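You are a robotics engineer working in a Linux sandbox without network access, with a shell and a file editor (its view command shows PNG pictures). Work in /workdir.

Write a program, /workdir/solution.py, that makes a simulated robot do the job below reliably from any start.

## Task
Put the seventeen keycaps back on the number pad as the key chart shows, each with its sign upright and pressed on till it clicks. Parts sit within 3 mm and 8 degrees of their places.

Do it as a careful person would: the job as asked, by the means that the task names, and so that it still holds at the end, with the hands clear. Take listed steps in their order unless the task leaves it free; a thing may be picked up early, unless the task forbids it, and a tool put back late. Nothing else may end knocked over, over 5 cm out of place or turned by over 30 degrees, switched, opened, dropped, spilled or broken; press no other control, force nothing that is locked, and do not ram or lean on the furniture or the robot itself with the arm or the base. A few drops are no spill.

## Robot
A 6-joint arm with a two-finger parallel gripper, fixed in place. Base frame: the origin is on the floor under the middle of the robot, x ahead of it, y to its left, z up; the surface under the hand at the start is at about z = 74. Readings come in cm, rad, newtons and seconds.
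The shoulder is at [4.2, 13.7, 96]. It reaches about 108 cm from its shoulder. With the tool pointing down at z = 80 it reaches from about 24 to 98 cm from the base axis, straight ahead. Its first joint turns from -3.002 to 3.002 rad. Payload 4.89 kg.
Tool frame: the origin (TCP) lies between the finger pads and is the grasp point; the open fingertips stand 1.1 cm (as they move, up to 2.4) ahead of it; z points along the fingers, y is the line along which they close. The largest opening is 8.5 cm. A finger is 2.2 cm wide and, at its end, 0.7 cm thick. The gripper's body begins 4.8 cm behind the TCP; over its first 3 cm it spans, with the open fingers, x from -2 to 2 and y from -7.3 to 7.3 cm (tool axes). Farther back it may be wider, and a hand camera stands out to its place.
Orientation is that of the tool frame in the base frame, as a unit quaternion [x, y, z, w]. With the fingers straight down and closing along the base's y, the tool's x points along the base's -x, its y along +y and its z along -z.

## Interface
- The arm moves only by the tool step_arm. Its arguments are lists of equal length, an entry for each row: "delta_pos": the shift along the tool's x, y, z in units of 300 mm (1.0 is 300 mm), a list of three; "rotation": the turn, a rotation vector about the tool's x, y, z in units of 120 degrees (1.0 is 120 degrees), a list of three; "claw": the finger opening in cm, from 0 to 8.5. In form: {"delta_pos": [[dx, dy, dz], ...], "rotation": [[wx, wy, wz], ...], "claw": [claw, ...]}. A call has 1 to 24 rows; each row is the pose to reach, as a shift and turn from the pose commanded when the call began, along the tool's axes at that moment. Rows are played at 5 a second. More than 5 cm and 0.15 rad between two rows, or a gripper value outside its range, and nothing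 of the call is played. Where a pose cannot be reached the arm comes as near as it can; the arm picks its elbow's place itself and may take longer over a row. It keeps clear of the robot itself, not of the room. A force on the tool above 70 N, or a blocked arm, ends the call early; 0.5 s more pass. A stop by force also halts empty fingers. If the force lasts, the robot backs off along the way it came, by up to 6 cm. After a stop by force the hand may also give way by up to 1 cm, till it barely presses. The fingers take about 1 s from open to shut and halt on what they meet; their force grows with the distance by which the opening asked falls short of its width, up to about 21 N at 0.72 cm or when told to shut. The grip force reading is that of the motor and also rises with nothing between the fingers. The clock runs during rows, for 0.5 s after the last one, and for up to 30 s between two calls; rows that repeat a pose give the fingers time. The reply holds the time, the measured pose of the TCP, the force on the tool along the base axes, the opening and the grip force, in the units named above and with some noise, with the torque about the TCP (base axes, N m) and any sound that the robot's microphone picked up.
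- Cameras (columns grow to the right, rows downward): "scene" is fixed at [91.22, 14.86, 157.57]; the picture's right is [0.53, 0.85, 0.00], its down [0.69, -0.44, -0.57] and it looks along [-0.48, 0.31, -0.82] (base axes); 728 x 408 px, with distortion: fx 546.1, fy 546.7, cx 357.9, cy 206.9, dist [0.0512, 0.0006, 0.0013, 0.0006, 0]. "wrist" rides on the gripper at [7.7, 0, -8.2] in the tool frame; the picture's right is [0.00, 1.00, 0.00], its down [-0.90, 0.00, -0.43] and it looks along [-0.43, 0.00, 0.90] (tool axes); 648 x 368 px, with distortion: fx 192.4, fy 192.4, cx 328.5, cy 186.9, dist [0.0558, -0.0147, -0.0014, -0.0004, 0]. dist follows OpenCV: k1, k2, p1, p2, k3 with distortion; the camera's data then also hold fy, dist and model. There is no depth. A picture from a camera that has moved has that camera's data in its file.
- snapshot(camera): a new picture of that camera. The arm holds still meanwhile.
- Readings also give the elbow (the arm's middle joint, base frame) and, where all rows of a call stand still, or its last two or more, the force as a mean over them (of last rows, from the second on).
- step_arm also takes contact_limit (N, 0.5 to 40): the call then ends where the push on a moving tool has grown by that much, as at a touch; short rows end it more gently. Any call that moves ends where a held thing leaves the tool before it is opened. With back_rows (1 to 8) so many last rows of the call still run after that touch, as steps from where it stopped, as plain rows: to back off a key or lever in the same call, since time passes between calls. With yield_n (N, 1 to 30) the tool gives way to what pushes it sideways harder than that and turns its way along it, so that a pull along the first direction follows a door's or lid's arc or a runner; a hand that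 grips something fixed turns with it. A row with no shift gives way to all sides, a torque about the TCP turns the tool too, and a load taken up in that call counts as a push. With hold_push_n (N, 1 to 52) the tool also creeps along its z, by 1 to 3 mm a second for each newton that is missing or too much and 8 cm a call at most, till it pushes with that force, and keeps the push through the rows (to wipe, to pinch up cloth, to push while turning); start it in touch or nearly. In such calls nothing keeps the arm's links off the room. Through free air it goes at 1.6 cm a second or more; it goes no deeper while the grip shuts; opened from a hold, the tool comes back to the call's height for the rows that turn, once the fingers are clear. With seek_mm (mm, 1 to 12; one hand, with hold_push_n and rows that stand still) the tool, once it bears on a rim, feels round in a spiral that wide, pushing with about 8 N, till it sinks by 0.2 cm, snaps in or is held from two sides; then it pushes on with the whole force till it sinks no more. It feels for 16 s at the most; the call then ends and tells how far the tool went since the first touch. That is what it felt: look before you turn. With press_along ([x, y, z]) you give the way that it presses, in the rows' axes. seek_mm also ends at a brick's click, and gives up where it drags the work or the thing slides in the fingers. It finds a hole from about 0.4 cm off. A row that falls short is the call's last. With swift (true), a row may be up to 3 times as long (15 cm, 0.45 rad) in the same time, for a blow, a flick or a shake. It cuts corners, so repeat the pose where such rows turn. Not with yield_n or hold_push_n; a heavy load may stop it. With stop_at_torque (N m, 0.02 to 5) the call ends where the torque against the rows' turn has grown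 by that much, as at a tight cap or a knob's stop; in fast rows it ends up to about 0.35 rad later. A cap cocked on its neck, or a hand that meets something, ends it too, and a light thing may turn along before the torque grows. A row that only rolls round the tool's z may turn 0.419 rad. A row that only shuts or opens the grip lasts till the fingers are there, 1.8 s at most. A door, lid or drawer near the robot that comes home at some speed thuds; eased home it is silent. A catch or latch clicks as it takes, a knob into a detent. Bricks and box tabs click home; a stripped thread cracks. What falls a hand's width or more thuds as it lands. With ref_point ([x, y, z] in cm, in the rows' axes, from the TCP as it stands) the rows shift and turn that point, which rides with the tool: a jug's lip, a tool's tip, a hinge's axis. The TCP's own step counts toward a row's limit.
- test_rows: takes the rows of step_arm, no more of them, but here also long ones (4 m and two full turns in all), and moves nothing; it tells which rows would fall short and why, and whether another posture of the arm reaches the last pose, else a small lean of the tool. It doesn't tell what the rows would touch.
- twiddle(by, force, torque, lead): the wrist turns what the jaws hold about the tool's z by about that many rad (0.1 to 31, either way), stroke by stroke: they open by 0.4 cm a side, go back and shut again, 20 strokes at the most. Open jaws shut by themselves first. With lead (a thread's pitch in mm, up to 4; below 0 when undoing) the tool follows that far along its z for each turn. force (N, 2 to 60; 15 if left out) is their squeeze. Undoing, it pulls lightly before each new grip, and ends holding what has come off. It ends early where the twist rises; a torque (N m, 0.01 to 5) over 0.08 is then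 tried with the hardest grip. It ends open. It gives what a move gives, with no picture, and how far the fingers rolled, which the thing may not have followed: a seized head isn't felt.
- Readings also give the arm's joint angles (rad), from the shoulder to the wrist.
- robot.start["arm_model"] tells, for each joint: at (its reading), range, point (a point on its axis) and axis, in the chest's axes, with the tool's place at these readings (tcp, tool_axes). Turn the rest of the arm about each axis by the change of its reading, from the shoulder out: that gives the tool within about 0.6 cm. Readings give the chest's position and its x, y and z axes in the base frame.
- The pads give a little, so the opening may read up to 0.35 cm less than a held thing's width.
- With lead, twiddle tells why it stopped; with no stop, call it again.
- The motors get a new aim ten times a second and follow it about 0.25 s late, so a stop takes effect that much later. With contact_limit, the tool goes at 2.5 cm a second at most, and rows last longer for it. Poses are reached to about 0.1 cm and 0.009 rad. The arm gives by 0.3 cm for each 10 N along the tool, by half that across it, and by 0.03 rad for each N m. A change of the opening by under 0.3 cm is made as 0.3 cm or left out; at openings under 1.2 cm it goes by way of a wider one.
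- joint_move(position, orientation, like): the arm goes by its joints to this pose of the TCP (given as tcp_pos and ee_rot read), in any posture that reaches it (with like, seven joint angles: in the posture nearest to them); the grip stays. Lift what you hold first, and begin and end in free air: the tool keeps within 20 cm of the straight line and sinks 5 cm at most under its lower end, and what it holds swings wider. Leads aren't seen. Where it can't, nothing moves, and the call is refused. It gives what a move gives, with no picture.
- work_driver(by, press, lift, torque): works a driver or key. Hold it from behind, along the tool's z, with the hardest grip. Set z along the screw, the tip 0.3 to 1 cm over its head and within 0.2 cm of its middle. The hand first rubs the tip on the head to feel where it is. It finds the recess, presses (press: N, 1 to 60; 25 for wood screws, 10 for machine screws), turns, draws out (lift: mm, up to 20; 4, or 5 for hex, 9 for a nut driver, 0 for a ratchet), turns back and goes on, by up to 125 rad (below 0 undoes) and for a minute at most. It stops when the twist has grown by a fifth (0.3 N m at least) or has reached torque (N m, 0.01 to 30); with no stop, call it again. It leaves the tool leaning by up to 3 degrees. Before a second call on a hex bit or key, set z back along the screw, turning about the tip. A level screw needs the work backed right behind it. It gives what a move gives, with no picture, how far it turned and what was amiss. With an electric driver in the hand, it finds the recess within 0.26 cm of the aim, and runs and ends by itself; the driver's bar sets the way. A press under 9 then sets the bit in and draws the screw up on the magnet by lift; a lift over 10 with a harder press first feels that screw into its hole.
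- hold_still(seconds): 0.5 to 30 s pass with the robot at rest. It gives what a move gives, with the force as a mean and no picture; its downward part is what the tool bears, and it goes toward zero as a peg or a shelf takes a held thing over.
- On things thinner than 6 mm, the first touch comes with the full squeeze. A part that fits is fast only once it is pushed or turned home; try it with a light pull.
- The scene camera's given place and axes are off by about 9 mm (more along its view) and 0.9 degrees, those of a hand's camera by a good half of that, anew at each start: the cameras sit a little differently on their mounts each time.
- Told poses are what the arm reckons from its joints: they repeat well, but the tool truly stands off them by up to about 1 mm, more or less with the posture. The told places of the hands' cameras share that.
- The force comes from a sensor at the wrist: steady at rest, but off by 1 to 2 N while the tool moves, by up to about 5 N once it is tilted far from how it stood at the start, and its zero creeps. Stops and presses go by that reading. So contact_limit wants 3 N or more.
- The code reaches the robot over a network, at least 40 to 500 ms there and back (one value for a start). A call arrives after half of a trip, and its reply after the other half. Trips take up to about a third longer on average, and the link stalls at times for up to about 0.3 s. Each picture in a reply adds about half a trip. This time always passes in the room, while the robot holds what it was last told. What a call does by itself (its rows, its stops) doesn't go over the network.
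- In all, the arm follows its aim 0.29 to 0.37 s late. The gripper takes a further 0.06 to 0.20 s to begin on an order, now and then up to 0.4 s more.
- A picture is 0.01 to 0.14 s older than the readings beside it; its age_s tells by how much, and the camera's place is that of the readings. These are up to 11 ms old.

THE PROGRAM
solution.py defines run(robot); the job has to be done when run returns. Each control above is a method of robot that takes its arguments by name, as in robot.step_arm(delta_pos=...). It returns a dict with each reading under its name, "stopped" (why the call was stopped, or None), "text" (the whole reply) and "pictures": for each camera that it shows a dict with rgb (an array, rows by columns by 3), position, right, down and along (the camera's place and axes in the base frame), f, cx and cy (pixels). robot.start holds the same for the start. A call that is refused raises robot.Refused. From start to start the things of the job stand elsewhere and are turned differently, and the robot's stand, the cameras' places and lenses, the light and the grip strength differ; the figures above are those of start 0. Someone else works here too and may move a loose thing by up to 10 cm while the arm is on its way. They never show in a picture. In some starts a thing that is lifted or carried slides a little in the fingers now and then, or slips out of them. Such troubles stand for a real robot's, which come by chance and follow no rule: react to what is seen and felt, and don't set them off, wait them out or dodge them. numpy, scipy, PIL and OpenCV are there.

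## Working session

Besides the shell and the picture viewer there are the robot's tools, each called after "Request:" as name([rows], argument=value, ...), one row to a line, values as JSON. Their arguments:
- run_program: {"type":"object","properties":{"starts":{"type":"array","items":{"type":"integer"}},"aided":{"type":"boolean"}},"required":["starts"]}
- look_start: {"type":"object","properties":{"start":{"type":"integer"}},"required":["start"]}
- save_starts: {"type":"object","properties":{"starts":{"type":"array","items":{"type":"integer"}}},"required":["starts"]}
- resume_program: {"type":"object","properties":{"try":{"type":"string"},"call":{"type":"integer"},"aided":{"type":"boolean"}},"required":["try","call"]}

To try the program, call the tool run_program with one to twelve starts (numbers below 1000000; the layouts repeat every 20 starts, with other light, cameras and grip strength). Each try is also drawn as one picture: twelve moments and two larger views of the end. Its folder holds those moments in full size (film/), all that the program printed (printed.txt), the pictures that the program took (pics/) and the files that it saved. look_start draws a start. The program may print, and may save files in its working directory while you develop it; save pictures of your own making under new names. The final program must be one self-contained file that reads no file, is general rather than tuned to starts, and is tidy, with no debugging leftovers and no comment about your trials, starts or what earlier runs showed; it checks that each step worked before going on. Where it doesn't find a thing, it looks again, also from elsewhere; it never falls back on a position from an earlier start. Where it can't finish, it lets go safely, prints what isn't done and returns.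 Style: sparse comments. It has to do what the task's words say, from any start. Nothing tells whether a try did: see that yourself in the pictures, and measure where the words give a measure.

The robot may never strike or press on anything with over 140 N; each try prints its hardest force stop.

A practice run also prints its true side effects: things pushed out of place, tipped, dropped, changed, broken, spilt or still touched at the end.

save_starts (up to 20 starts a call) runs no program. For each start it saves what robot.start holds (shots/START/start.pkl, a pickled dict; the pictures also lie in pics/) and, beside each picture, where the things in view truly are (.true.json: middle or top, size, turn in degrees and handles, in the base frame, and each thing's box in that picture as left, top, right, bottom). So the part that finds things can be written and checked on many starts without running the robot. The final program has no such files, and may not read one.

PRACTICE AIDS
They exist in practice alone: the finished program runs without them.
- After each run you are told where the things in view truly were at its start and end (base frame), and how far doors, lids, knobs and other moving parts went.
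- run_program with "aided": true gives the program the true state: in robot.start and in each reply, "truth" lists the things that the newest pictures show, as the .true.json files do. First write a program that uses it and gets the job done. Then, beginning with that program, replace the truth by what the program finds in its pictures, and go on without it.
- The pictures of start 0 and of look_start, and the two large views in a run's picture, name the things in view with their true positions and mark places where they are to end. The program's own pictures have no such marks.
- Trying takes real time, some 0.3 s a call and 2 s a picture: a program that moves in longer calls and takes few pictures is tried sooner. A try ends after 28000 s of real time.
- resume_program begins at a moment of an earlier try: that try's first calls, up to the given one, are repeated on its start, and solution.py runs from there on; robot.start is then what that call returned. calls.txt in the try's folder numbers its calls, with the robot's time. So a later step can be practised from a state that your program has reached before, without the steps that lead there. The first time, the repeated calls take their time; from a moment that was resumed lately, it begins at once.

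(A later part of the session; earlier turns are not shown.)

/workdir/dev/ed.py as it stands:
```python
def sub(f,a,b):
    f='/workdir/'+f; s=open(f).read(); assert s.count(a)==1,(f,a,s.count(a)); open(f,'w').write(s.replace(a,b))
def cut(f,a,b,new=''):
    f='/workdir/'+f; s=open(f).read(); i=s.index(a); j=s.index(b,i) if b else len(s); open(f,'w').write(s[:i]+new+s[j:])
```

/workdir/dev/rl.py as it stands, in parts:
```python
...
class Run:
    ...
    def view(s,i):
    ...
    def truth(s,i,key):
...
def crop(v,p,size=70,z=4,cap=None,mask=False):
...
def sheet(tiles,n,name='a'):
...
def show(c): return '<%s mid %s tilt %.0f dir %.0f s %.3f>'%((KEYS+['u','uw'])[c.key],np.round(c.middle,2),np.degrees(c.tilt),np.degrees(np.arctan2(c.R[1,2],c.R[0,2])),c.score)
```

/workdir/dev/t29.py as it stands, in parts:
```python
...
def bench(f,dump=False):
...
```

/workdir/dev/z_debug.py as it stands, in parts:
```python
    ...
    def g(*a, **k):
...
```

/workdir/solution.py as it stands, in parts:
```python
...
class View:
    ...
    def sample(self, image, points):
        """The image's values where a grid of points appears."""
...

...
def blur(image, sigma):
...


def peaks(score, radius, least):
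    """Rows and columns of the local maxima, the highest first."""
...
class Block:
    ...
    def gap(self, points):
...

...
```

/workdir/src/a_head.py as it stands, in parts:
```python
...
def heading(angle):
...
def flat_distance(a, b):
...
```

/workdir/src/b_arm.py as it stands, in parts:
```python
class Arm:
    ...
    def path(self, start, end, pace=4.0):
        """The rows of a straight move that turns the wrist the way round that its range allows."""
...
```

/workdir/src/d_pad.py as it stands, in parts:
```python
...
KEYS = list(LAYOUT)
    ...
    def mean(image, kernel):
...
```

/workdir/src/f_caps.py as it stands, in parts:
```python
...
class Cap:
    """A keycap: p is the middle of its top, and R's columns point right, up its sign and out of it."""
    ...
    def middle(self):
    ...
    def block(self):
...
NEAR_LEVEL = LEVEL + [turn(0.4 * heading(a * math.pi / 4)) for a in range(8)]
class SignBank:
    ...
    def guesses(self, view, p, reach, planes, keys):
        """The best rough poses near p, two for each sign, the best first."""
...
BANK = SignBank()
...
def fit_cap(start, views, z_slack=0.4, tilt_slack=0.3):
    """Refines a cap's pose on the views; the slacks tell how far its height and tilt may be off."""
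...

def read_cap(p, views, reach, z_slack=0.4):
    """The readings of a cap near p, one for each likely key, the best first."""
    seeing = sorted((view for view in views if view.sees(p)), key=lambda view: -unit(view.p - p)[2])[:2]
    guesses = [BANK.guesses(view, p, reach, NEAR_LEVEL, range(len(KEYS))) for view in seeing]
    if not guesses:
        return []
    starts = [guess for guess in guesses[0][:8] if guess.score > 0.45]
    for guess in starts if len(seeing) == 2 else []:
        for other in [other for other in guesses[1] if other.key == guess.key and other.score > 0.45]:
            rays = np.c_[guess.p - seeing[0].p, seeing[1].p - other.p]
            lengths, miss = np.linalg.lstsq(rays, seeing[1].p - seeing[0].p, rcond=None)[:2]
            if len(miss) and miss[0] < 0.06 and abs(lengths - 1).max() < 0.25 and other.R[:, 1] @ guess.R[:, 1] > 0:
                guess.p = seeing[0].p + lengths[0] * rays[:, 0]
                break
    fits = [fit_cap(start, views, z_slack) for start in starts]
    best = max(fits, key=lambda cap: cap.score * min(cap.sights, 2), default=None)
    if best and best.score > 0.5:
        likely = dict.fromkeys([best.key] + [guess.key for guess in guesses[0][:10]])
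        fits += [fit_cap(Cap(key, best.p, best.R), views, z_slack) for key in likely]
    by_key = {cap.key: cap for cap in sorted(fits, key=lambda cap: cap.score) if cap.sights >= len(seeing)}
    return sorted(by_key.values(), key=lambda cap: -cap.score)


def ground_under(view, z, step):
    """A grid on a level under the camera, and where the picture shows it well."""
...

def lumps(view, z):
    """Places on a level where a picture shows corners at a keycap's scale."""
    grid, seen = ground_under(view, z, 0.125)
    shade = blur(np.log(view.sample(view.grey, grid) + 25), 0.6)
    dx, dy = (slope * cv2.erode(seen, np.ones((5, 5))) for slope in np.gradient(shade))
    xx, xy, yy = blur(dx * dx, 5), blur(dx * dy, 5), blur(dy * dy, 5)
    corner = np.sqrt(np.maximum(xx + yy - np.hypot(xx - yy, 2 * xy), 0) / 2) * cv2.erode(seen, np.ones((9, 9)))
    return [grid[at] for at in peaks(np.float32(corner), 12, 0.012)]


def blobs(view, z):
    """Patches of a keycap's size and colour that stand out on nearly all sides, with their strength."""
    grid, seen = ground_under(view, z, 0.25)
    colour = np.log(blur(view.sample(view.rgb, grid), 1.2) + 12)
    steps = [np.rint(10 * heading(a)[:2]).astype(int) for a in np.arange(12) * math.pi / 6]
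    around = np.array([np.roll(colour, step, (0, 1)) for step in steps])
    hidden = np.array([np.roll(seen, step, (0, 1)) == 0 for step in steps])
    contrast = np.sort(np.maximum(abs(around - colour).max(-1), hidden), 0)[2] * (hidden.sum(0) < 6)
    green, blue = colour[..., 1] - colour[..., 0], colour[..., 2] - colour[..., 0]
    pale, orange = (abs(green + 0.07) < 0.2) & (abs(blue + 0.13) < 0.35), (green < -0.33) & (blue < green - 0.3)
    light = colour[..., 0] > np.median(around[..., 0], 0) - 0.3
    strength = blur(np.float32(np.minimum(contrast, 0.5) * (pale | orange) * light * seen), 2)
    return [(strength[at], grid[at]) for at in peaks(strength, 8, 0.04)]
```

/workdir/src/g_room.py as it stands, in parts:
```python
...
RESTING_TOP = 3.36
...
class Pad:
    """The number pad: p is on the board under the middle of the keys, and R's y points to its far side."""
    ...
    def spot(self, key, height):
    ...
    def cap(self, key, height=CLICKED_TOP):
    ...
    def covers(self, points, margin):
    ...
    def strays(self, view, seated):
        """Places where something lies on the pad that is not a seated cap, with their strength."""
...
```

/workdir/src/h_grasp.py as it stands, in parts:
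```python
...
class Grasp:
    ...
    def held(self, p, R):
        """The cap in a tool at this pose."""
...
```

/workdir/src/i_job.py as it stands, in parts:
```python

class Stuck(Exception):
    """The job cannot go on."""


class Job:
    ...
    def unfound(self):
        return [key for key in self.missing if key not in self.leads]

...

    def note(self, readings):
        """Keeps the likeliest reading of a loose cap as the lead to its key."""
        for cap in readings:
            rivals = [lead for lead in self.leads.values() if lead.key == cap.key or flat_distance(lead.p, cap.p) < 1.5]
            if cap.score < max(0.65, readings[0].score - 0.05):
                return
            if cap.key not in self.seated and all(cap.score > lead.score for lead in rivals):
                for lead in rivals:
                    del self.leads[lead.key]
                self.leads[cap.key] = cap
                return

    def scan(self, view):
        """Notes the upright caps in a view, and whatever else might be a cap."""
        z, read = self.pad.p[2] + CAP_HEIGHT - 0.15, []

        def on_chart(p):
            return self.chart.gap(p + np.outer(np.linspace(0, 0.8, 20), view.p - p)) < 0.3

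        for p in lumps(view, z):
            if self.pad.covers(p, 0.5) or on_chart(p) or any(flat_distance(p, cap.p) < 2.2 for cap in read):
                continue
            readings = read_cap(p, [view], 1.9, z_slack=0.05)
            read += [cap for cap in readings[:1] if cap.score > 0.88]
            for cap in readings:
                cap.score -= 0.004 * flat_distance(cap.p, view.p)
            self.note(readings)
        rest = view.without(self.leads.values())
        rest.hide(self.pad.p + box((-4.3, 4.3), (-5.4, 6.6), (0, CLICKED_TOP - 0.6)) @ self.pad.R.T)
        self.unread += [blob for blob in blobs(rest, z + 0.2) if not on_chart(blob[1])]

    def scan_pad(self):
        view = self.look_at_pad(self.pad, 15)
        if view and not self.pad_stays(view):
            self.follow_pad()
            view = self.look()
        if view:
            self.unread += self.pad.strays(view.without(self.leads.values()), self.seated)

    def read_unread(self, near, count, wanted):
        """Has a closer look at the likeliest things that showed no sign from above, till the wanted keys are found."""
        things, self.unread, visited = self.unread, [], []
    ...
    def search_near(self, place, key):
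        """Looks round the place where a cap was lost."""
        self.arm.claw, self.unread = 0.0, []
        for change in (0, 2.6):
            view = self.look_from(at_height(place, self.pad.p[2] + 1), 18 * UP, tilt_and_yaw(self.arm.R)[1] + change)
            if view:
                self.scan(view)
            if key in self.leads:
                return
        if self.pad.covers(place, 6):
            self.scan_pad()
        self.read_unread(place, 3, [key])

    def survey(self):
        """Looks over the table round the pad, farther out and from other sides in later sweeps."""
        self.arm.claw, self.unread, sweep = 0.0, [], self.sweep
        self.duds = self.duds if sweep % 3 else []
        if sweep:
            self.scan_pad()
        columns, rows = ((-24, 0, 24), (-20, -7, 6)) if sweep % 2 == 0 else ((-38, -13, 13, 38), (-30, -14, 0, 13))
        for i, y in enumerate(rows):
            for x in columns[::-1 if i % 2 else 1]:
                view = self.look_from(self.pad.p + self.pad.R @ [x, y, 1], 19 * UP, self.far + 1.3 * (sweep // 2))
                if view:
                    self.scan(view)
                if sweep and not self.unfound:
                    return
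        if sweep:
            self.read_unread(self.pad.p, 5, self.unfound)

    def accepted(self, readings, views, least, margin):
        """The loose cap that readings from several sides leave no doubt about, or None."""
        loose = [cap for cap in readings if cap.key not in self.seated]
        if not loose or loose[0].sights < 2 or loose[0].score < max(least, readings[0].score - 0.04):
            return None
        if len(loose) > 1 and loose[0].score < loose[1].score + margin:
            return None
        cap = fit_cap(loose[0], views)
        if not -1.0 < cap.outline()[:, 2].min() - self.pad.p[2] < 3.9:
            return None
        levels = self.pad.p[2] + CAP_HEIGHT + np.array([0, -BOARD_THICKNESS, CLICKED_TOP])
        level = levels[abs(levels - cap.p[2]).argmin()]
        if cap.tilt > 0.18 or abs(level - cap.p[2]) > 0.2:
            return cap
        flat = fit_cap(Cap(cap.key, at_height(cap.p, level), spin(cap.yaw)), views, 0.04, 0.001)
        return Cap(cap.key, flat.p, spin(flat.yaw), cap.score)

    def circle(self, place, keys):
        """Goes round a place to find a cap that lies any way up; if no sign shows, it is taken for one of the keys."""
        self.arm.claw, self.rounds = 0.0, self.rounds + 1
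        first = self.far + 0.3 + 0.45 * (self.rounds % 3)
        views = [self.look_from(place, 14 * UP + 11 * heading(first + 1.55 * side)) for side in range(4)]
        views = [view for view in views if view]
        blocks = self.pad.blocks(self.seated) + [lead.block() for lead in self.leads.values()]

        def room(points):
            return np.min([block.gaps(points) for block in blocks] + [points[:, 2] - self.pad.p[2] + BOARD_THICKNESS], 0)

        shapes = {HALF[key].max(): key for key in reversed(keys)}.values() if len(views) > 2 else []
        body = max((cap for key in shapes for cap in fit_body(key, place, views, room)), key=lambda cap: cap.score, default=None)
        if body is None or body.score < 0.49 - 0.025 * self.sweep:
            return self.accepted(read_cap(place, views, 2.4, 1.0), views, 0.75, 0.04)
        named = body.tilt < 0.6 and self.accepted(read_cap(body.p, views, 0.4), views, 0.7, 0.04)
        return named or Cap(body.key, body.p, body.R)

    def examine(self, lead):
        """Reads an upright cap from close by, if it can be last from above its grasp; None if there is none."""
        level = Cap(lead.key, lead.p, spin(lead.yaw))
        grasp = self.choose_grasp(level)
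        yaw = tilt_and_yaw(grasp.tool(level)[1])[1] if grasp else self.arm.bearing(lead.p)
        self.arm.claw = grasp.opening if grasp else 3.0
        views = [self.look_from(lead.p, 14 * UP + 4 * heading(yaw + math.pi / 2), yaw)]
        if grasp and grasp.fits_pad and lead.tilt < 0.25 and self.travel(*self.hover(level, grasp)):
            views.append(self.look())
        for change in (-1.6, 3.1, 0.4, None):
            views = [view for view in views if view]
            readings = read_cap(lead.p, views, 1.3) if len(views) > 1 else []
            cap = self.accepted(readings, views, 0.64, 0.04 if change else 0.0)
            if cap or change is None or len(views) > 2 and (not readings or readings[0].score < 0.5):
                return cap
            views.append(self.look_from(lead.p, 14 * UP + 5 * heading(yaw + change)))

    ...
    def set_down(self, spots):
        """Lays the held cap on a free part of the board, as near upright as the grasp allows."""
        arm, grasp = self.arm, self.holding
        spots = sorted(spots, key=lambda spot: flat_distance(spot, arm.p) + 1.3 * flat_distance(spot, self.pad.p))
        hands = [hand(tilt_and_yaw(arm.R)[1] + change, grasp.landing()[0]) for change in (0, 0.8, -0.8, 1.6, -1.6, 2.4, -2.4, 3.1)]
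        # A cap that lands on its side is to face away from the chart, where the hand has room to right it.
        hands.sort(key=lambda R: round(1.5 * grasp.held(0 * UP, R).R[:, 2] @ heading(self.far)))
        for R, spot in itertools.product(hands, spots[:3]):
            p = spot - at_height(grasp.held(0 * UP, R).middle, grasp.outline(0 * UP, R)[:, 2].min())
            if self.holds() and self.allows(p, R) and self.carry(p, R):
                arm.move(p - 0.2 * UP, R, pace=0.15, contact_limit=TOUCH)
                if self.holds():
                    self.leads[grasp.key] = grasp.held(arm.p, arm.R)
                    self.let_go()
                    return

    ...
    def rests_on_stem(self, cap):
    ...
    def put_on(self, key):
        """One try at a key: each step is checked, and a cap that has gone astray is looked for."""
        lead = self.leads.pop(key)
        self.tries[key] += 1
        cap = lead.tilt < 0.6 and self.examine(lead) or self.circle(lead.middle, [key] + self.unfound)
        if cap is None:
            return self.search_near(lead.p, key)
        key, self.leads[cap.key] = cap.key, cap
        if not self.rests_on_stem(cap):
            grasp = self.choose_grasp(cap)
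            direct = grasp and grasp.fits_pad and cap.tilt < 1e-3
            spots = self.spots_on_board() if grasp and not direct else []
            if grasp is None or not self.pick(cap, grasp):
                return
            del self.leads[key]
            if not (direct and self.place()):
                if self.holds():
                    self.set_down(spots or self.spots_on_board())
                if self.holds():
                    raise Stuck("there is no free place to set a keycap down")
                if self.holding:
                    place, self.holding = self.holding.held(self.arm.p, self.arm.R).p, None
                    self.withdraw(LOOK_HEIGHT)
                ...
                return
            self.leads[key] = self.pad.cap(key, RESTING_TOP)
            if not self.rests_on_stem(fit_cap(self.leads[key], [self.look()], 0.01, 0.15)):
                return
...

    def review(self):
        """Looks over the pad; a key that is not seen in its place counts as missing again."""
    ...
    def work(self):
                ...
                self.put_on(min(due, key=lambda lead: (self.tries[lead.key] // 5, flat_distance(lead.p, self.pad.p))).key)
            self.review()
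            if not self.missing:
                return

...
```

```bash
cd /workdir && cat > /tmp/e.py <<'E'
exec(open('/workdir/dev/ed.py').read())
cut('src/f_caps.py','def blobs(view, z):',None,'''def blobs(view, z):
    """Things of a keycap's size and colour that lie by themselves, with their strength."""
    def ring(image):
        return np.array([np.roll(image, np.rint(10 * heading(a * math.pi / 8)[:2]).astype(int), (0, 1)) for a in range(16)])

    grid, seen = ground_under(view, z, 0.25)
    colour = np.log(blur(view.sample(view.rgb, grid), 0.8) + 12)
    around, hidden = ring(colour), ring(seen) == 0
    contrast = np.sort(np.maximum(abs(around - colour).max(-1), hidden), 0)[:2].mean(0) * (hidden.sum(0) < 8)
    green, blue = colour[..., 1] - colour[..., 0], colour[..., 2] - colour[..., 0]
    pale, orange = (abs(green + 0.07) < 0.2) & (abs(blue + 0.13) < 0.35), (green < -0.33) & (blue < green - 0.3)
    light = colour[..., 0] > np.median(around[..., 0], 0) - 0.8
    body = blur(np.float32(np.minimum(contrast / 0.22, 1) * (pale | orange) * light * seen), 2)
    dy, dx = np.gradient(colour, axis=(0, 1)) * cv2.erode(seen, np.ones((3, 3)))[..., None]
    xx, xy, yy = ((a * b).sum(-1) / ((dx * dx + dy * dy).sum(-1) + 0.01) for a, b in ((dx, dx), (dx, dy), (dy, dy)))
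    corner, clutter = cornerness(xx, xy, yy, 3.5), ring(blur(xx + yy, 1.0)).mean(0)
    strength = np.float32(body * corner / (corner + clutter + 0.05))
    return [(strength[at], grid[at]) for at in peaks(strength, 6, 0.12)]
''')
sub('src/f_caps.py','''    xx, xy, yy = blur(dx * dx, 5), blur(dx * dy, 5), blur(dy * dy, 5)
    corner = np.sqrt(np.maximum(xx + yy - np.hypot(xx - yy, 2 * xy), 0) / 2) * cv2.erode(seen, np.ones((9, 9)))
''','''    corner = np.sqrt(cornerness(dx * dx, dx * dy, dy * dy, 5) / 2) * cv2.erode(seen, np.ones((9, 9)))
''')
sub('src/f_caps.py','def lumps(view, z):','''def cornerness(xx, xy, yy, sigma):
    xx, xy, yy = blur(xx, sigma), blur(xy, sigma), blur(yy, sigma)
    return np.maximum(xx + yy - np.hypot(xx - yy, 2 * xy), 0)


def lumps(view, z):''')
J='src/i_job.py'
sub(J,'class Stuck(Exception):','SURE = 0.8\n\n\nclass Stuck(Exception):')
sub(J,"return [key for key in self.missing if key not in self.leads]","return [key for key in self.missing if key not in self.leads or self.leads[key].score < SURE]")
sub(J,"""            if cap.score < max(0.65, readings[0].score - 0.05):
""","""            doubted = any(flat_distance(cap.p, dud) < 3 for dud in self.duds)
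            if cap.score < max(SURE if doubted else 0.65, readings[0].score - 0.05):
""")
sub(J,"""                if cap:
                    self.leads[cap.key] = cap
                elif not self.pad.covers(p, 1):
                    self.duds.append(p)
""","""                if cap:
                    self.keep(cap)
""")
sub(J,"""            if key in self.leads:
                return
""","""            if key not in self.unfound:
                return
""")
sub(J,"""    def note(self, readings):""",'''    def keep(self, cap):
        self.leads[cap.key] = Cap(cap.key, cap.p, cap.R, max(cap.score, SURE + 0.08))

    def note(self, readings):''')
sub(J,"""            return self.accepted(read_cap(place, views, 2.4, 1.0), views, 0.75, 0.04)
""","""            cap = self.accepted(read_cap(place, views, 2.4, 1.0), views, 0.75, 0.04)
            self.duds += [] if cap or self.pad.covers(place, 1) else [place]
            return cap
""")
sub(J,"self.leads[grasp.key] = grasp.held(arm.p, arm.R)","self.keep(grasp.held(arm.p, arm.R))")
sub(J,"        key, self.leads[cap.key] = cap.key, cap\n","        key = cap.key\n        self.keep(cap)\n")
sub(J,"self.leads[key] = self.pad.cap(key, RESTING_TOP)","self.keep(self.pad.cap(key, RESTING_TOP))")
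sub(J,"self.read_unread(self.pad.p, 5, self.unfound)","self.read_unread(self.pad.p, 6, self.unfound)")
E
python3 /tmp/e.py && cat > dev/t31.py <<'E'
__name__='x'
exec(open('/workdir/dev/t29.py').read())
bench(blobs)
E
python3 dev/t31.py; python3 dev/brief.py 014/7 800 1300 | cut -c1-200
```

```text
n 167 neg/view outranking: pct 50/75/90/95 [0.12 0.18 0.44 2.9 ] pos pct5/25/50 [0.   0.46 0.54] neg top .1/.3/1 per view [0.61 0.35 0.24]
822 + e:+@26,64 t0 G DROP
874 4 e:4@66,36 t0 G DROP o o o
921 / e:/@13,49 t0 G DROP
981 survey o c:4@45,50 t0 o o o o
1080 survey o c:5@44,49 t175 o o o o
1129 5 o c:5@44,51 t166 G(-2.85,0.20,2.0) !pick
1144 5 o c:5@44,51 t1 DONE
1167 survey o c:2@44,49 t176
1195 2 o c:2@44,49 t169 G(-2.60,0.20,1.1) !pick
1211 2 o c:2@44,49 t1 DONE
```

```bash
cd /workdir && sed -n 890,920p runs/014_start7/trace.txt | grep -v read_cap | cut -c1-190; sed -n 981,1012p runs/014_start7/trace.txt | cut -c1-250
```

```text
  place 
      DROP 4 [43.94 49.71 83.62]
    carry-> False <-  [42.43 50.84 80.17]
  place-> False
  search_near  [44.31 50.06 81.69] 8
    v151 truth four keycap [44.5, 50.1, 78.3] -22.0 0 [77.7, 78.9]
    v152 truth four keycap [44.5, 50.1, 78.3] -22.0 0 [77.7, 78.9]
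    scan_pad 
      v153 call 728
      pad_stays-> True <-  v153
    read_unread  [44.31 50.06 81.69] 3 [8]
      circle  [44.32 49.86 78.72] [8 8]
        v154 truth four keycap [44.5, 50.1, 78.3] -22.0 0 [77.7, 78.9]
        v155 truth four keycap [44.5, 50.1, 78.3] -22.0 0 [77.7, 78.9]
        v156 truth four keycap [44.5, 50.1, 78.3] -22.0 0 [77.7, 78.9]
        v157 truth four keycap [44.5, 50.1, 78.3] -22.0 0 [77.7, 78.9]
        fit_body-> [<4 [44.93 48.35 78.38] tilt 167 yaw 17.9 s 0.43/0> <4 [44.94 48.37 78.4 ] tilt 166 yaw 7.6 s 0.43/0> <4 [45.02 48.39 78.35] tilt 172 yaw 48.9 s 0.43/0>] <- 8 [44.32 49.86
      circle  [55.02 64.95 75.69] [8 8]
        v158 truth four keycap [44.5, 50.1, 78.3] -22.0 0 [77.7, 78.9]
        v159 truth four keycap [44.5, 50.1, 78.3] -22.0 0 [77.7, 78.9]
        v160 truth four keycap [44.5, 50.1, 78.3] -22.0 0 [77.7, 78.9]
        v161 truth four keycap [44.5, 50.1, 78.3] -22.0 0 [77.7, 78.9]
        fit_body-> [<4 [54.07 66.58 75.02] tilt 110 yaw 12.6 s 0.29/0> <4 [53.39 66.57 75.01] tilt 111 yaw 84.1 s 0.28/0> <4 [54.9  66.56 74.96] tilt 111 yaw 9.3 s 0.28/0>] <- 8 [55.02 64.95
      circle  [34.69 66.02 75.69] [8 8]
        v162 truth four keycap [44.5, 50.1, 78.3] -22.0 0 [77.7, 78.9]
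        v163 truth four keycap [44.5, 50.1, 78.3] -22.0 0 [77.7, 78.9]
        v164 truth four keycap [44.5, 50.1, 78.3] -22.0 0 [77.7, 78.9]
        v165 truth four keycap [44.5, 50.1, 78.3] -22.0 0 [77.7, 78.9]
        fit_body-> [<4 [33.66 66.58 75.04] tilt 104 yaw 21.1 s 0.29/0> <4 [34.9  64.92 77.94] tilt 84 yaw 54.0 s 0.28/0> <4 [34.8  64.91 77.89] tilt 84 yaw 56.2 s 0.28/0>] <- 8 [34.69 66.02 
  pad_stays-> True <-  v175
survey 
  scan_pad 
    v176 call 803
    pad_stays-> True <-  v176
  v177 call 805
  v178 call 807
  v179 call 809
  v180 call 811
  v181 call 813
  v182 call 815
  v183 call 817
  v184 call 819
  v185 call 821
  v186 call 823
  v187 call 825
  v188 call 827
  v189 call 829
  v190 call 831
  v191 call 833
  v192 call 835
  read_unread  [45.29 50.79 74.49] 5 [8 9 12]
    circle  [44.34 49.54 77.72] [8 9 12]
      v193 truth slash keycap [44.4, 54.6, 77.2] -2.0 0 [76.6, 77.7]
      v194 truth slash keycap [44.4, 54.6, 77.2] -2.0 0 [76.6, 77.7]
      v195 truth slash keycap [44.4, 54.6, 77.2] -2.0 0 [76.6, 77.7]
      v196 truth slash keycap [44.4, 54.6, 77.2] -2.0 0 [76.6, 77.7]
      fit_body-> [<4 [44.29 48.98 76.91] tilt 166 yaw 2.9 s 0.45/0> <4 [44.33 49.04 76.95] tilt 163 yaw -3.1 s 0.44/0> <4 [44.35 49.01 76.98] tilt 164 yaw 80.9 s 0.44/0>] <- 8 [44.34 49.54 77.72]
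      read_cap-> [<4 [44.52 50.07 78.93] tilt 3 yaw -21.6 s 0.79/4> <1 [42.42 48.98 77.72] tilt 4 yaw -2.2 s 0.69/4> <0 [43.32 47.03 77.71] tilt 4 yaw -1.1 s 0.68/4>] <- [44.34 49.54 77.72] [v193 v194 v195]
    circle-> <4 [44.52 50.07 78.92] tilt 0 yaw -21.2 s 0.79/0>
    circle  [18.61 66.33 75.69] [9 12 9]
      v197 truth slash keycap [44.4, 54.6, 77.2] -2.0 0 [76.6, 77.7]
```

```bash
cd /workdir && sed -n 906,908p runs/014_start7/trace.txt | cut -c1-260; cat > dev/t27.py <<'E'
exec(open('/workdir/dev/rl.py').read())
r=Run('014_start7'); V=[r.view(i) for i in range(154,158)]
P=np.array([44.32,49.86,78.72])
for c in read_cap(P,V,2.4,1.0)[:4]: print(show(c),c.p,c.sights)
print([show(c) for c in read_cap(P,V,1.0,1.0)[:2]])
for v in V: print([(KEYS[g.key],round(float(g.score),2)) for g in BANK.guesses(v,P,2.4,NEAR_LEVEL,range(17))[:12]])
sheet([crop(v,P,80,3) for v in V],4)
E
python3 dev/t27.py
```

```text
        fit_body-> [<4 [44.93 48.35 78.38] tilt 167 yaw 17.9 s 0.43/0> <4 [44.94 48.37 78.4 ] tilt 166 yaw 7.6 s 0.43/0> <4 [45.02 48.39 78.35] tilt 172 yaw 48.9 s 0.43/0>] <- 8 [44.32 49.86 78.72]
        read_cap-> [<. [46.25 46.98 77.79] tilt 1 yaw -0.8 s 0.86/4> <4 [44.56 50.05 78.95] tilt 3 yaw -21.2 s 0.79/4> <3 [46.28 48.91 77.75] tilt 2 yaw -2.3 s 0.78/4>] <- [44.32 49.86 78.72] [v154 v155 v156]
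      circle  [55.02 64.95 75.69] [8 8]
<. mid [46.24 46.97 77.22] tilt 1 dir 30 s 0.859> [46.246 46.976 77.793] 4
<4 mid [44.59 50.04 78.37] tilt 3 dir 159 s 0.790> [44.556 50.046 78.945] 4
<3 mid [46.3  48.92 77.17] tilt 2 dir -147 s 0.781> [46.283 48.911 77.749] 4
<0 mid [43.39 47.02 77.19] tilt 1 dir -149 s 0.760> [43.384 47.014 77.768] 4
['<4 mid [44.59 50.04 78.37] tilt 3 dir 159 s 0.790>', '</ mid [44.63 50.03 78.35] tilt 1 dir 91 s 0.270>']
[('.', 0.92), ('4', 0.92), ('Enter', 0.9), ('0', 0.89), ('1', 0.89), ('*', 0.88), ('3', 0.88), ('Num Lock', 0.88), ('*', 0.88), ('/', 0.88), ('7', 0.85), ('/', 0.85)]
[('7', 0.92), ('4', 0.92), ('Enter', 0.9), ('1', 0.89), ('Num Lock', 0.88), ('8', 0.88), ('/', 0.86), ('Enter', 0.86), ('-', 0.86), ('9', 0.85), ('Num Lock', 0.85), ('/', 0.84)]
[('4', 0.93), ('1', 0.9), ('8', 0.89), ('7', 0.89), ('9', 0.89), ('Enter', 0.87), ('Enter', 0.87), ('Num Lock', 0.86), ('/', 0.86), ('6', 0.86), ('Num Lock', 0.85), ('3', 0.84)]
[('1', 0.91), ('*', 0.9), ('.', 0.9), ('3', 0.89), ('4', 0.89), ('/', 0.88), ('0', 0.87), ('*', 0.86), ('.', 0.86), ('/', 0.86), ('Num Lock', 0.85), ('Enter', 0.85)]
```

View /workdir/v/a.png

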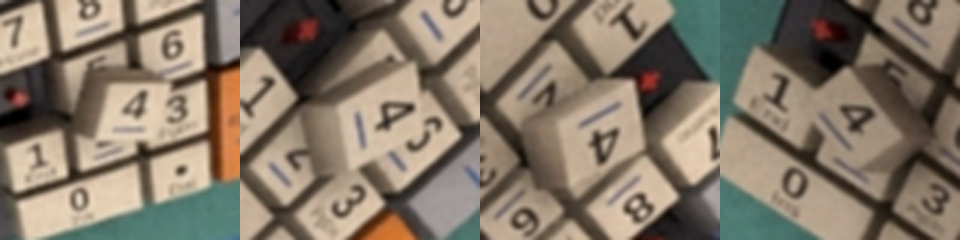

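```bash
cd /workdir && cat > /tmp/e.py <<'E'
exec(open('/workdir/dev/ed.py').read())
J='src/i_job.py'; F='src/f_caps.py'
sub(F,"def read_cap(p, views, reach, z_slack=0.4):","def read_cap(p, views, keys, reach, z_slack=0.4):")
sub(F,"BANK.guesses(view, p, reach, NEAR_LEVEL, range(len(KEYS))) for view in seeing]","BANK.guesses(view, p, reach, NEAR_LEVEL, keys) for view in seeing]")
sub(J,"read_cap(p, [view], 1.9, z_slack=0.05)","read_cap(p, [view], range(len(KEYS)), 1.9, z_slack=0.05)")
sub(J,"read_cap(place, views, 2.4, 1.0)","read_cap(place, views, self.missing, 2.4, 1.0)")
sub(J,"read_cap(body.p, views, 0.4)","read_cap(body.p, views, self.missing, 0.4)")
sub(J,"read_cap(lead.p, views, 1.3)","read_cap(lead.p, views, self.missing, 1.3)")
sub(J,"""        loose = [cap for cap in readings if cap.key not in self.seated]
        if not loose or loose[0].sights < 2 or loose[0].score < max(least, readings[0].score - 0.04):
            return None
        if len(loose) > 1 and loose[0].score < loose[1].score + margin:
""","""        loose = [cap for cap in readings if all(self.pad.cap(key).block().gap(cap.middle[None]) > 0 for key in self.seated)]
        if not loose or loose[0].sights < 2 or loose[0].score < least:
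            return None
        if any(flat_distance(rival.p, loose[0].p) < 1.2 and rival.score > loose[0].score - margin for rival in loose[1:]):
""")
sub(J,"""        if view:
            self.unread += self.pad.strays(""","""        if view:
            for key in self.missing:
                cap = fit_cap(self.pad.cap(key), [view], 0.01, 0.05)
                self.note([cap] * self.rests_on_stem(cap))
            self.unread += self.pad.strays(""")
sub(J,"""            self.review()
            if not self.missing:
""","""            if not self.missing or self.sweep > 1:
                self.review()
            if not self.missing:
""")
E
python3 /tmp/e.py; for s in 7 8 15; do echo == $s; grep -n 'v[0-9]* call\|truth' /dev/null; done; cat > dev/t32.py <<'E'
exec(open('/workdir/dev/rl.py').read())
for name in sys.argv[1:]:
    r=Run(name); last=None
    for i,m in enumerate(r.meta):
        for t in m['truth'] or []:
            if 'pad' in t['name'] and 'keycap' not in t['name']:
                now=(t['name'],tuple(t['centre'][:2]),t.get('yaw'))
                if now!=last: print(name,i,m['tag'][-2:],'call',m['call'],now)
                last=now
E
python3 dev/t32.py 014_start7 014_start8 014_start15 013_start3 013_start17 | cut -c1-150 | head -50
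```

```text
== 7
== 8
== 15
```

```bash
cd /workdir && cat > dev/t32.py <<'E'
exec(open('/workdir/dev/rl.py').read())
# track the pad from the true places of seated caps
for name in sys.argv[1:]:
    r=Run(name); first={}; 
    for i,m in enumerate(r.meta):
        moved=[]
        for k in m['seated']:
            t=r.truth(i,k)
            if t and abs(t['centre'][2]-77.2)<0.15:
                c=np.array(t['centre'][:2])
                if k in first and np.linalg.norm(c-first[k][0])>0.05: moved.append((KEYS[k],np.round(c-first[k][0],1).tolist(),first[k][1]))
                first[k]=(c,i)
        if moved: print(name,'v',i,m['tag'][-2:],'call',m['call'],len(moved),'of',len(m['seated']),moved[:2])
E
python3 dev/t32.py 014_start7 014_start8 014_start15 013_start3 013_start17 014_start5 014_start11 014_start14 014_start18 014_start37| cut -c1-170 | head -50
```

```text
014_start7 v 71 ['put_on', 'examine'] call 247 1 of 2 [('Enter', [0.1, 0.0], 70)]
014_start7 v 86 ['put_on', 'examine'] call 329 1 of 5 [('-', [0.1, 0.0], 85)]
014_start7 v 118 ['put_on', 'examine'] call 520 1 of 10 [('3', [0.1, 0.0], 117)]
014_start7 v 126 ['put_on', 'examine'] call 575 1 of 12 [('2', [0.1, 0.0], 125)]
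014_start7 v 173 ['review'] call 796 1 of 16 [('1', [0.1, 0.0], 172)]
014_start7 v 217 ['review'] call 917 2 of 15 [('Num Lock', [0.1, 0.0], 216), ('Enter', [0.1, 0.0], 216)]
014_start7 v 257 ['review'] call 1019 1 of 16 [('/', [0.0, 0.1], 256)]
014_start7 v 288 ['review'] call 1104 2 of 17 [('8', [0.0, 0.1], 287), ('0', [0.0, 0.1], 287)]
014_start8 v 226 ['put_on', 'examine'] call 957 14 of 15 [('/', [0.2, 0.1], 225), ('*', [0.3, 0.0], 225)]
014_start8 v 251 ['put_on', 'examine'] call 1034 1 of 16 [('0', [0.0, 0.1], 250)]
014_start15 v 129 ['put_on', 'place'] call 442 1 of 3 [('8', [0.0, 0.1], 128)]
014_start15 v 131 ['put_on', 'examine'] call 457 1 of 4 [('8', [0.0, -0.1], 130)]
014_start15 v 180 ['put_on', 'examine'] call 680 6 of 6 [('Num Lock', [0.1, 0.0], 179), ('8', [0.1, 0.0], 179)]
014_start15 v 183 ['put_on', 'examine'] call 694 6 of 6 [('Num Lock', [0.0, -0.7], 182), ('8', [0.0, -0.6], 182)]
014_start15 v 190 ['put_on', 'examine'] call 722 1 of 7 [('6', [0.1, 0.0], 189)]
014_start15 v 227 ['put_on', 'examine'] call 900 2 of 10 [('5', [0.0, -0.1], 226), ('3', [0.1, 0.0], 226)]
014_start15 v 245 ['put_on', 'examine'] call 977 1 of 11 [('8', [0.1, 0.0], 244)]
014_start15 v 269 ['put_on', 'examine'] call 1117 1 of 15 [('5', [0.1, 0.0], 268)]
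013_start3 v 101 ['put_on', 'examine'] call 475 5 of 7 [('-', [0.1, 0.1], 100), ('8', [0.1, 0.0], 100)]
013_start3 v 130 ['put_on', 'examine'] call 608 2 of 10 [('Num Lock', [0.1, 0.0], 129), ('9', [0.0, 0.1], 129)]
013_start3 v 166 ['put_on', 'examine'] call 766 3 of 11 [('Num Lock', [-0.1, 0.0], 165), ('6', [0.0, 0.1], 165)]
013_start3 v 186 ['put_on'] call 860 1 of 11 [('-', [-0.1, 0.0], 185)]
013_start3 v 189 ['put_on', 'examine'] call 871 1 of 12 [('-', [0.1, 0.0], 188)]
013_start17 v 81 ['put_on', 'examine'] call 319 1 of 2 [('0', [-0.1, 0.0], 80)]
013_start17 v 88 ['put_on', 'circle'] call 357 1 of 2 [('0', [0.3, 0.0], 87)]
013_start17 v 137 ['put_on', 'examine'] call 586 4 of 5 [('1', [0.0, 0.1], 136), ('2', [0.0, 0.1], 136)]
014_start5 v 298 ['put_on', 'examine'] call 1225 1 of 16 [('+', [0.0, 0.1], 297)]
014_start11 v 93 ['put_on', 'examine'] call 348 1 of 4 [('Enter', [0.0, -0.1], 92)]
014_start11 v 151 ['put_on', 'examine'] call 669 1 of 14 [('Enter', [0.1, 0.0], 150)]
014_start11 v 173 ['put_on'] call 786 1 of 15 [('+', [0.1, 0.0], 172)]
014_start11 v 181 ['review'] call 837 1 of 17 [('-', [0.1, 0.0], 180)]
014_start18 v 167 ['put_on', 'examine'] call 732 4 of 11 [('-', [0.1, 0.0], 166), ('+', [0.0, 0.1], 166)]
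014_start18 v 190 ['put_on', 'examine'] call 846 1 of 14 [('8', [0.0, 0.1], 189)]
014_start18 v 197 ['put_on', 'examine'] call 892 1 of 15 [('Num Lock', [0.1, 0.0], 196)]
014_start18 v 200 ['put_on'] call 907 1 of 15 [('Num Lock', [-0.1, 0.0], 199)]
014_start18 v 201 ['put_on', 'circle'] call 917 1 of 16 [('Num Lock', [0.1, 0.0], 200)]
014_start18 v 207 ['review'] call 947 1 of 17 [('5', [0.0, 0.1], 206)]
014_start37 v 77 ['put_on', 'examine'] call 324 1 of 5 [('5', [0.1, 0.0], 76)]
014_start37 v 95 ['put_on', 'circle'] call 406 1 of 6 [('1', [0.1, 0.0], 94)]
014_start37 v 100 ['put_on', 'examine'] call 425 4 of 6 [('5', [-0.1, 0.0], 99), ('6', [-0.1, 0.0], 99)]
014_start37 v 153 ['put_on'] call 702 1 of 11 [('+', [0.1, 0.0], 152)]
014_start37 v 184 ['put_on', 'examine'] call 880 3 of 15 [('Num Lock', [0.1, 0.0], 183), ('8', [0.1, 0.0], 183)]
014_start37 v 191 ['put_on', 'examine'] call 924 1 of 16 [('Enter', [0.1, 0.0], 190)]
014_start37 v 198 ['review'] call 966 3 of 17 [('5', [0.1, 0.0], 197), ('3', [0.1, 0.0], 197)]
```

```bash
cd /workdir && grep -n -A22 ' v225 ' runs/014_start8/trace.txt | grep -v read_cap | cut -c1-170; grep -n -A24 ' v182 ' runs/014_start15/trace.txt | grep -v read_cap| cut -c1-170;  grep -n -A16 ' v179 ' runs/014_start15/trace.txt | grep -v read_cap| cut -c1-170
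```

```text
1114:  v225 truth seven keycap [36.5, 51.5, 75.3] 152.0 95 [74.4, 76.3]
1115-  pick  <7 [36.16 50.99 75.18] tilt 95 yaw 60.4 s 0.00/0> <G 7 w 2.80 lean -1.10 bite 0.75 shift 0.0 land [-0.850 0.250]>
1116-    c944 t2183 [34.89 48.23 80.92] F [0.8, -2.3, 0.0] w 2.81 
1117-    c945 t2186 [35.8  50.2  77.53] F [1.4, -1.6, 1.4] w 2.81 
1118-    c946 t2188 [35.86 50.15 77.4 ] F [1.4, -1.4, 0.2] w 2.81 
1119-    c947 t2189 [35.78 50.17 77.51] F [0.8, -0.9, 0.9] w 2.81 
1120-    c948 t2190 [35.79 50.28 77.53] F [0.8, -1.0, 0.6] w 2.81 
1121-    c949 t2192 [35.9  50.23 77.54] F [0.3, -0.9, 1.0] w 1.8 
1122-  pick-> True
1123-  set_down  [[53.76 52.78 74.41] [33.76 56.03 74.41] [36.51 62.53 74.41]]
1124-    carry-> True <-  [38.71 56.3  76.95]
1125-    c953 t2204 [38.66 56.3  77.33] F [0.5, 0.8, 1.4] w 1.8 stopped in row 10: the force on the tool changed by as much 
1126-put_on  4
1127-  examine  <7 [37.65 54.4  76.13] tilt 14 yaw 61.9 s 0.00/0>
1128-    choose_grasp-> <G 7 w 2.80 lean 0.00 bite 0.40 shift 0.0 land [0.000 0.000]> <-  <7 [37.65 54.4  76.13] tilt 0 yaw 61.9 s 0.00/0>
1129-    v226 truth seven keycap [37.9, 54.9, 75.1] 155.0 0 [74.5, 75.6]
1130-    v227 truth seven keycap [37.9, 54.9, 75.1] 155.0 0 [74.5, 75.6]
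1132-  examine-> <7 [37.92 54.92 75.42] tilt 0 yaw 154.9 s 0.94/0>
1133-  choose_grasp-> <G 7 w 2.80 lean 0.00 bite 0.40 shift 0.0 land [0.000 0.000]> <-  <7 [37.92 54.92 75.42] tilt 0 yaw 154.9 s 0.94/0>
1134-  pick  <7 [37.92 54.92 75.42] tilt 0 yaw 154.9 s 0.94/0> <G 7 w 2.80 lean 0.00 bite 0.40 shift 0.0 land [0.000 0.000]>
1135-    c960 t2222 [37.76 54.71 80.6 ] F [1.1, -0.6, 0.3] w 2.81 
1136-    c961 t2225 [37.98 54.94 80.6 ] F [0.5, -1.1, 0.1] w 2.81 
752:  v182 truth minus keycap [74.9, -22.9, 77.2] -85.0 0 [76.6, 77.7]
753-  pick  <- [ 74.89 -22.86  77.63] tilt 1 yaw -84.9 s 0.97/2> <G - w 2.80 lean 0.00 bite 0.75 shift 0.0 land [0.000 0.000]>
754-    c685 t1494 [ 74.9  -22.82  81.77] F [0.9, -0.5, 1.3] w 2.81 
755-    c686 t1495 [ 74.91 -22.81  79.31] F [0.5, -1.1, 1.1] w 2.81 
756-    c687 t1497 [ 74.86 -22.81  79.32] F [-1.9, -0.7, 0.9] w 1.73 
757-  pick-> True
758-  set_down  [[ 67.81 -11.47  74.46] [ 67.81 -28.97  74.46] [ 80.31 -11.97  74.46]]
759-      c689 t1504 [ 67.79 -28.97  77.93] F [1.0, -0.5, 0.4] w 1.73  heard: pop
760-    carry-> True <-  [ 67.81 -28.97  77.26]
761-    c690 t1506 [ 67.8  -28.93  77.36] F [1.0, -0.7, 1.0] w 1.73 stopped in row 6: the force on the tool changed by as much a
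762-put_on  3
763-  examine  <- [ 67.8  -28.93  75.71] tilt 0 yaw -84.8 s 0.00/0>
764-    choose_grasp-> <G - w 2.80 lean 0.00 bite 0.40 shift 0.0 land [0.000 0.000]> <-  <- [ 67.8  -28.93  75.71] tilt 0 yaw -84.8 s 0.00/0>
765-    v183 truth minus keycap [67.8, -29.0, 75.1] -85.0 0 [74.5, 75.6]
766-    v184 truth minus keycap [67.8, -29.0, 75.1] -85.0 0 [74.5, 75.6]
768-  examine-> <- [ 67.87 -28.94  75.54] tilt 0 yaw -84.7 s 0.95/0>
769-  choose_grasp-> <G - w 2.80 lean 0.00 bite 0.40 shift 0.0 land [0.000 0.000]> <-  <- [ 67.87 -28.94  75.54] tilt 0 yaw -84.7 s 0.95/0>
770-  pick  <- [ 67.87 -28.94  75.54] tilt 0 yaw -84.7 s 0.95/0> <G - w 2.80 lean 0.00 bite 0.40 shift 0.0 land [0.000 0.000]>
771-    c697 t1519 [ 67.92 -28.83  80.71] F [0.8, -0.6, 0.3] w 2.83 
772-    c698 t1521 [ 67.9  -28.99  77.53] F [0.6, -0.6, 0.5] w 2.83 
773-    c699 t1522 [ 67.86 -28.9   77.55] F [0.8, -0.6, 0.7] w 2.83 
774-    c700 t1524 [ 67.86 -28.9   77.54] F [0.7, -1.0, 0.7] w 1.63 
775-  pick-> True
776-  place 
734:  v179 truth minus keycap [74.5, -22.8, 77.4] -90.0 24 [76.4, 78.4]
735-  pick  <- [ 74.31 -22.64  77.92] tilt 25 yaw -87.1 s 0.95/2> <G - w 2.80 lean -0.25 bite 0.75 shift 0.0 land [-0.250 0.000]>
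736-    c672 t1470 [ 72.88 -22.73  82.05] F [1.2, -1.5, 0.4] w 2.81 
737-    c673 t1472 [ 73.75 -22.7   79.72] F [0.8, -1.8, 0.8] w 2.81 
738-    c674 t1473 [ 73.68 -22.8   79.73] F [0.7, -1.6, 0.7] w 2.81 
739-    c675 t1474 [ 73.69 -22.78  79.71] F [1.3, -1.9, 3.1] w 2.81 
740-    c676 t1476 [ 73.65 -22.81  80.11] F [1.1, -1.7, 2.3] w 0.0 stopped in row 2: the held thing left the tool; the commande heard: snap
741-    c677 t1478 [ 73.64 -22.82  80.02] F [0.7, -1.9, 0.6] w 2.81 
742-    c678 t1480 [ 73.26 -22.83  81.27] F [1.1, -2.2, -0.3] w 2.81 
743-  pick-> False
744-put_on  3
745-  examine  <- [ 74.31 -22.64  77.92] tilt 25 yaw -87.1 s 0.95/2>
746-    choose_grasp-> <G - w 2.80 lean 0.00 bite 0.40 shift 0.0 land [0.000 0.000]> <-  <- [ 74.31 -22.64  77.92] tilt 0 yaw -87.1 s 0.00/0>
747-    v180 truth minus keycap [74.9, -22.9, 77.2] -85.0 0 [76.6, 77.7]
748-    v181 truth minus keycap [74.9, -22.9, 77.2] -85.0 0 [76.6, 77.7]
750-  examine-> <- [ 74.89 -22.86  77.63] tilt 1 yaw -84.9 s 0.97/2>
```

```bash
cd /workdir && sed -n 708,733p runs/014_start15/trace.txt | grep -v read_cap | cut -c1-170; sed -n 776,800p runs/014_start15/trace.txt | grep -v read_cap | cut -c1-170; grep -m3 'Pad\|calibrate' runs/014_start15/trace.txt | cut -c1-150
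```

```text
    c652 t1434 [ 71.91 -29.28  77.69] F [0.4, -0.8, 0.4] w 2.81 
    c653 t1435 [ 71.88 -29.13  77.6 ] F [0.7, -1.1, 0.2] w 2.81 
    c654 t1436 [ 71.95 -29.21  77.61] F [0.8, -1.2, 0.7] w 2.81 
    c655 t1438 [ 71.95 -29.21  77.61] F [1.2, -0.9, 0.4] w 1.63 
  pick-> True
  place 
    carry-> True <-  [ 74.63 -22.82  80.14]
    v175 truth minus keycap [74.5, -22.8, 78.8] -90.0 0 [78.3, 79.4]
    pad_stays-> True <-  v175
    c659 t1446 [ 74.62 -22.88  81.17] F [0.9, -0.7, 0.2] w 1.63 
    c660 t1447 [ 74.63 -22.86  81.17] F [0.4, -0.8, 0.5] w 1.63 
    c661 t1448 [ 74.67 -22.81  81.18] F [0.6, -0.9, 0.3] w 1.63 
    c662 t1450 [ 74.6  -22.74  80.19] F [0.4, -0.6, 1.2] w 1.63 
    c663 t1452 [ 74.6  -22.73  80.19] F [0.7, -0.9, 0.8] w 2.4 
    c664 t1453 [ 74.61 -22.71  80.68] F [0.6, -0.6, 0.3] w 2.4 
  place-> True
  v176 truth minus keycap [74.5, -22.8, 77.4] -90.0 24 [76.4, 78.4]
  fit_cap-> <- [ 74.75 -22.9   77.82] tilt 28 yaw -104.7 s -0.08/1> <- <- [ 74.63 -22.82  77.82] tilt 0 yaw -89.9 s 0.00/0> [v176]
put_on  3
  examine  <- [ 74.63 -22.82  77.82] tilt 0 yaw -89.9 s 0.00/0>
    choose_grasp-> <G - w 2.80 lean 0.00 bite 0.40 shift 0.0 land [0.000 0.000]> <-  <- [ 74.63 -22.82  77.82] tilt 0 yaw -89.9 s 0.00/0>
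    v177 truth minus keycap [74.5, -22.8, 77.4] -90.0 24 [76.4, 78.4]
    v178 truth minus keycap [74.5, -22.8, 77.4] -90.0 24 [76.4, 78.4]
  examine-> <- [ 74.31 -22.64  77.92] tilt 25 yaw -87.1 s 0.95/2>
  choose_grasp-> <G - w 2.80 lean -0.25 bite 0.75 shift 0.0 land [-0.250 0.000]> <-  <- [ 74.31 -22.64  77.92] tilt 25 yaw -87.1 s 0.95/2>
  place 
    carry-> True <-  [ 74.63 -22.82  80.14]
    v185 truth minus keycap [74.6, -22.8, 78.8] -90.0 1 [78.2, 79.4]
    pad_stays-> False <-  v185
    follow_pad 
      v186 call 705
      v187 call 707
    follow_pad-> True
    carry-> True <-  [ 74.79 -23.53  80.14]
    v188 truth minus keycap [74.7, -23.5, 78.8] -89.0 1 [78.3, 79.4]
    pad_stays-> True <-  v188
    c711 t1553 [ 74.81 -23.51  81.2 ] F [1.1, -0.5, 0.3] w 1.63 
    c712 t1556 [ 74.81 -23.55  80.16] F [0.9, -0.5, 0.8] w 1.63 
    c713 t1558 [ 74.81 -23.55  80.16] F [1.4, -0.5, 0.6] w 2.4 
    c714 t1559 [ 74.82 -23.53  80.66] F [0.4, -0.7, -0.2] w 2.4 
  place-> True
  v189 truth minus keycap [74.8, -23.5, 77.3] -89.0 0 [76.7, 77.9]
  fit_cap-> <- [ 74.83 -23.49  77.82] tilt 2 yaw -86.8 s 0.88/1> <- <- [ 74.79 -23.53  77.82] tilt 0 yaw -89.5 s 0.00/0> [v189]
  press  3
    c716 t1560 [ 74.82 -23.53  80.66] F [0.5, -0.3, -0.4] w 0.0 
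    c717 t1562 [ 74.72 -23.59  80.23] F [1.2, -0.5, 0.5] w 0.0 stopped in row 6: the force on the tool changed by as much a
    c718 t1564 [ 74.73 -23.57  80.11] F [-2.4, -0.5, 8.7] w 0.0  heard: snap
    c719 t1565 [ 74.8  -23.49  80.3 ] F [0.7, -1.3, -0.2] w 0.0 
    c720 t1566 [ 74.71 -23.6   80.68] F [1.3, -0.7, -0.2] w 0.0 
  press-> True
calibrate_camera 
calibrate_camera-> True
  find_chart-> <Block [ 97.76 -21.12  83.82] [-0.87 -0.02  0.49] [23.8 15.   4. ]> <- [v8 v9] <Pad [ 70.81 -19.97  74.46] -89.93>
```

```bash
cd /workdir && cat > dev/t33.py <<'E'
exec(open('/workdir/dev/rl.py').read())
import re
tot=0;bad=[];E=[]
for d in sorted(glob.glob('/workdir/runs/01[1234]_start*')):
    if not os.path.isdir(d): continue
    name=os.path.basename(d); r=Run(name); L=open(d+'/trace.txt').read().split('\n')
    for i,l in enumerate(L):
        if l.strip()=='place-> True':
            tot+=1
            if not L[i+3].strip().startswith('press'): bad.append((name,i,L[i+1].strip()[:70]))
    es=[];hs=[]
    for i,m in enumerate(r.meta):
        if m['tag'][-1:]==['place']:
            pad=Pad(*m['pad'])
            for k in range(16):
                t=r.truth(i,k)
                if t and t['centre'][2]>78.4 and flat_distance(t['centre'],pad.spot(k,0))<0.6:
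                    later=[r.truth(j,k) for j in range(i+1,min(i+5,len(r.meta))) if k in r.meta[j]['seated']]
                    later=[x for x in later if x]
                    if later:
                        es.append((np.array(later[0]['centre'])-pad.spot(k,0))[:2]); hs.append((np.array(t['centre'])-m['p'])[:2])
    es=np.array(es);hs=np.array(hs)
    print(name,len(es),'true-believed',es.mean(0).round(2),'held-tcp',hs.mean(0).round(2),'net',(es-hs).mean(0).round(2),'max',np.linalg.norm(es-hs,axis=1).max().round(2))
print(tot,len(bad)); [print(b) for b in bad]
E
python3 dev/t33.py
```

```text
Traceback (most recent call last):
  File "/workdir/dev/t33.py", line 6, in <module>
    name=os.path.basename(d); r=Run(name); L=open(d+'/trace.txt').read().split('\n')
                                ~~~^^^^^^
  File "<string>", line 7, in __init__
FileNotFoundError: [Errno 2] No such file or directory: '/workdir/runs/011_start0/views.pkl'
```

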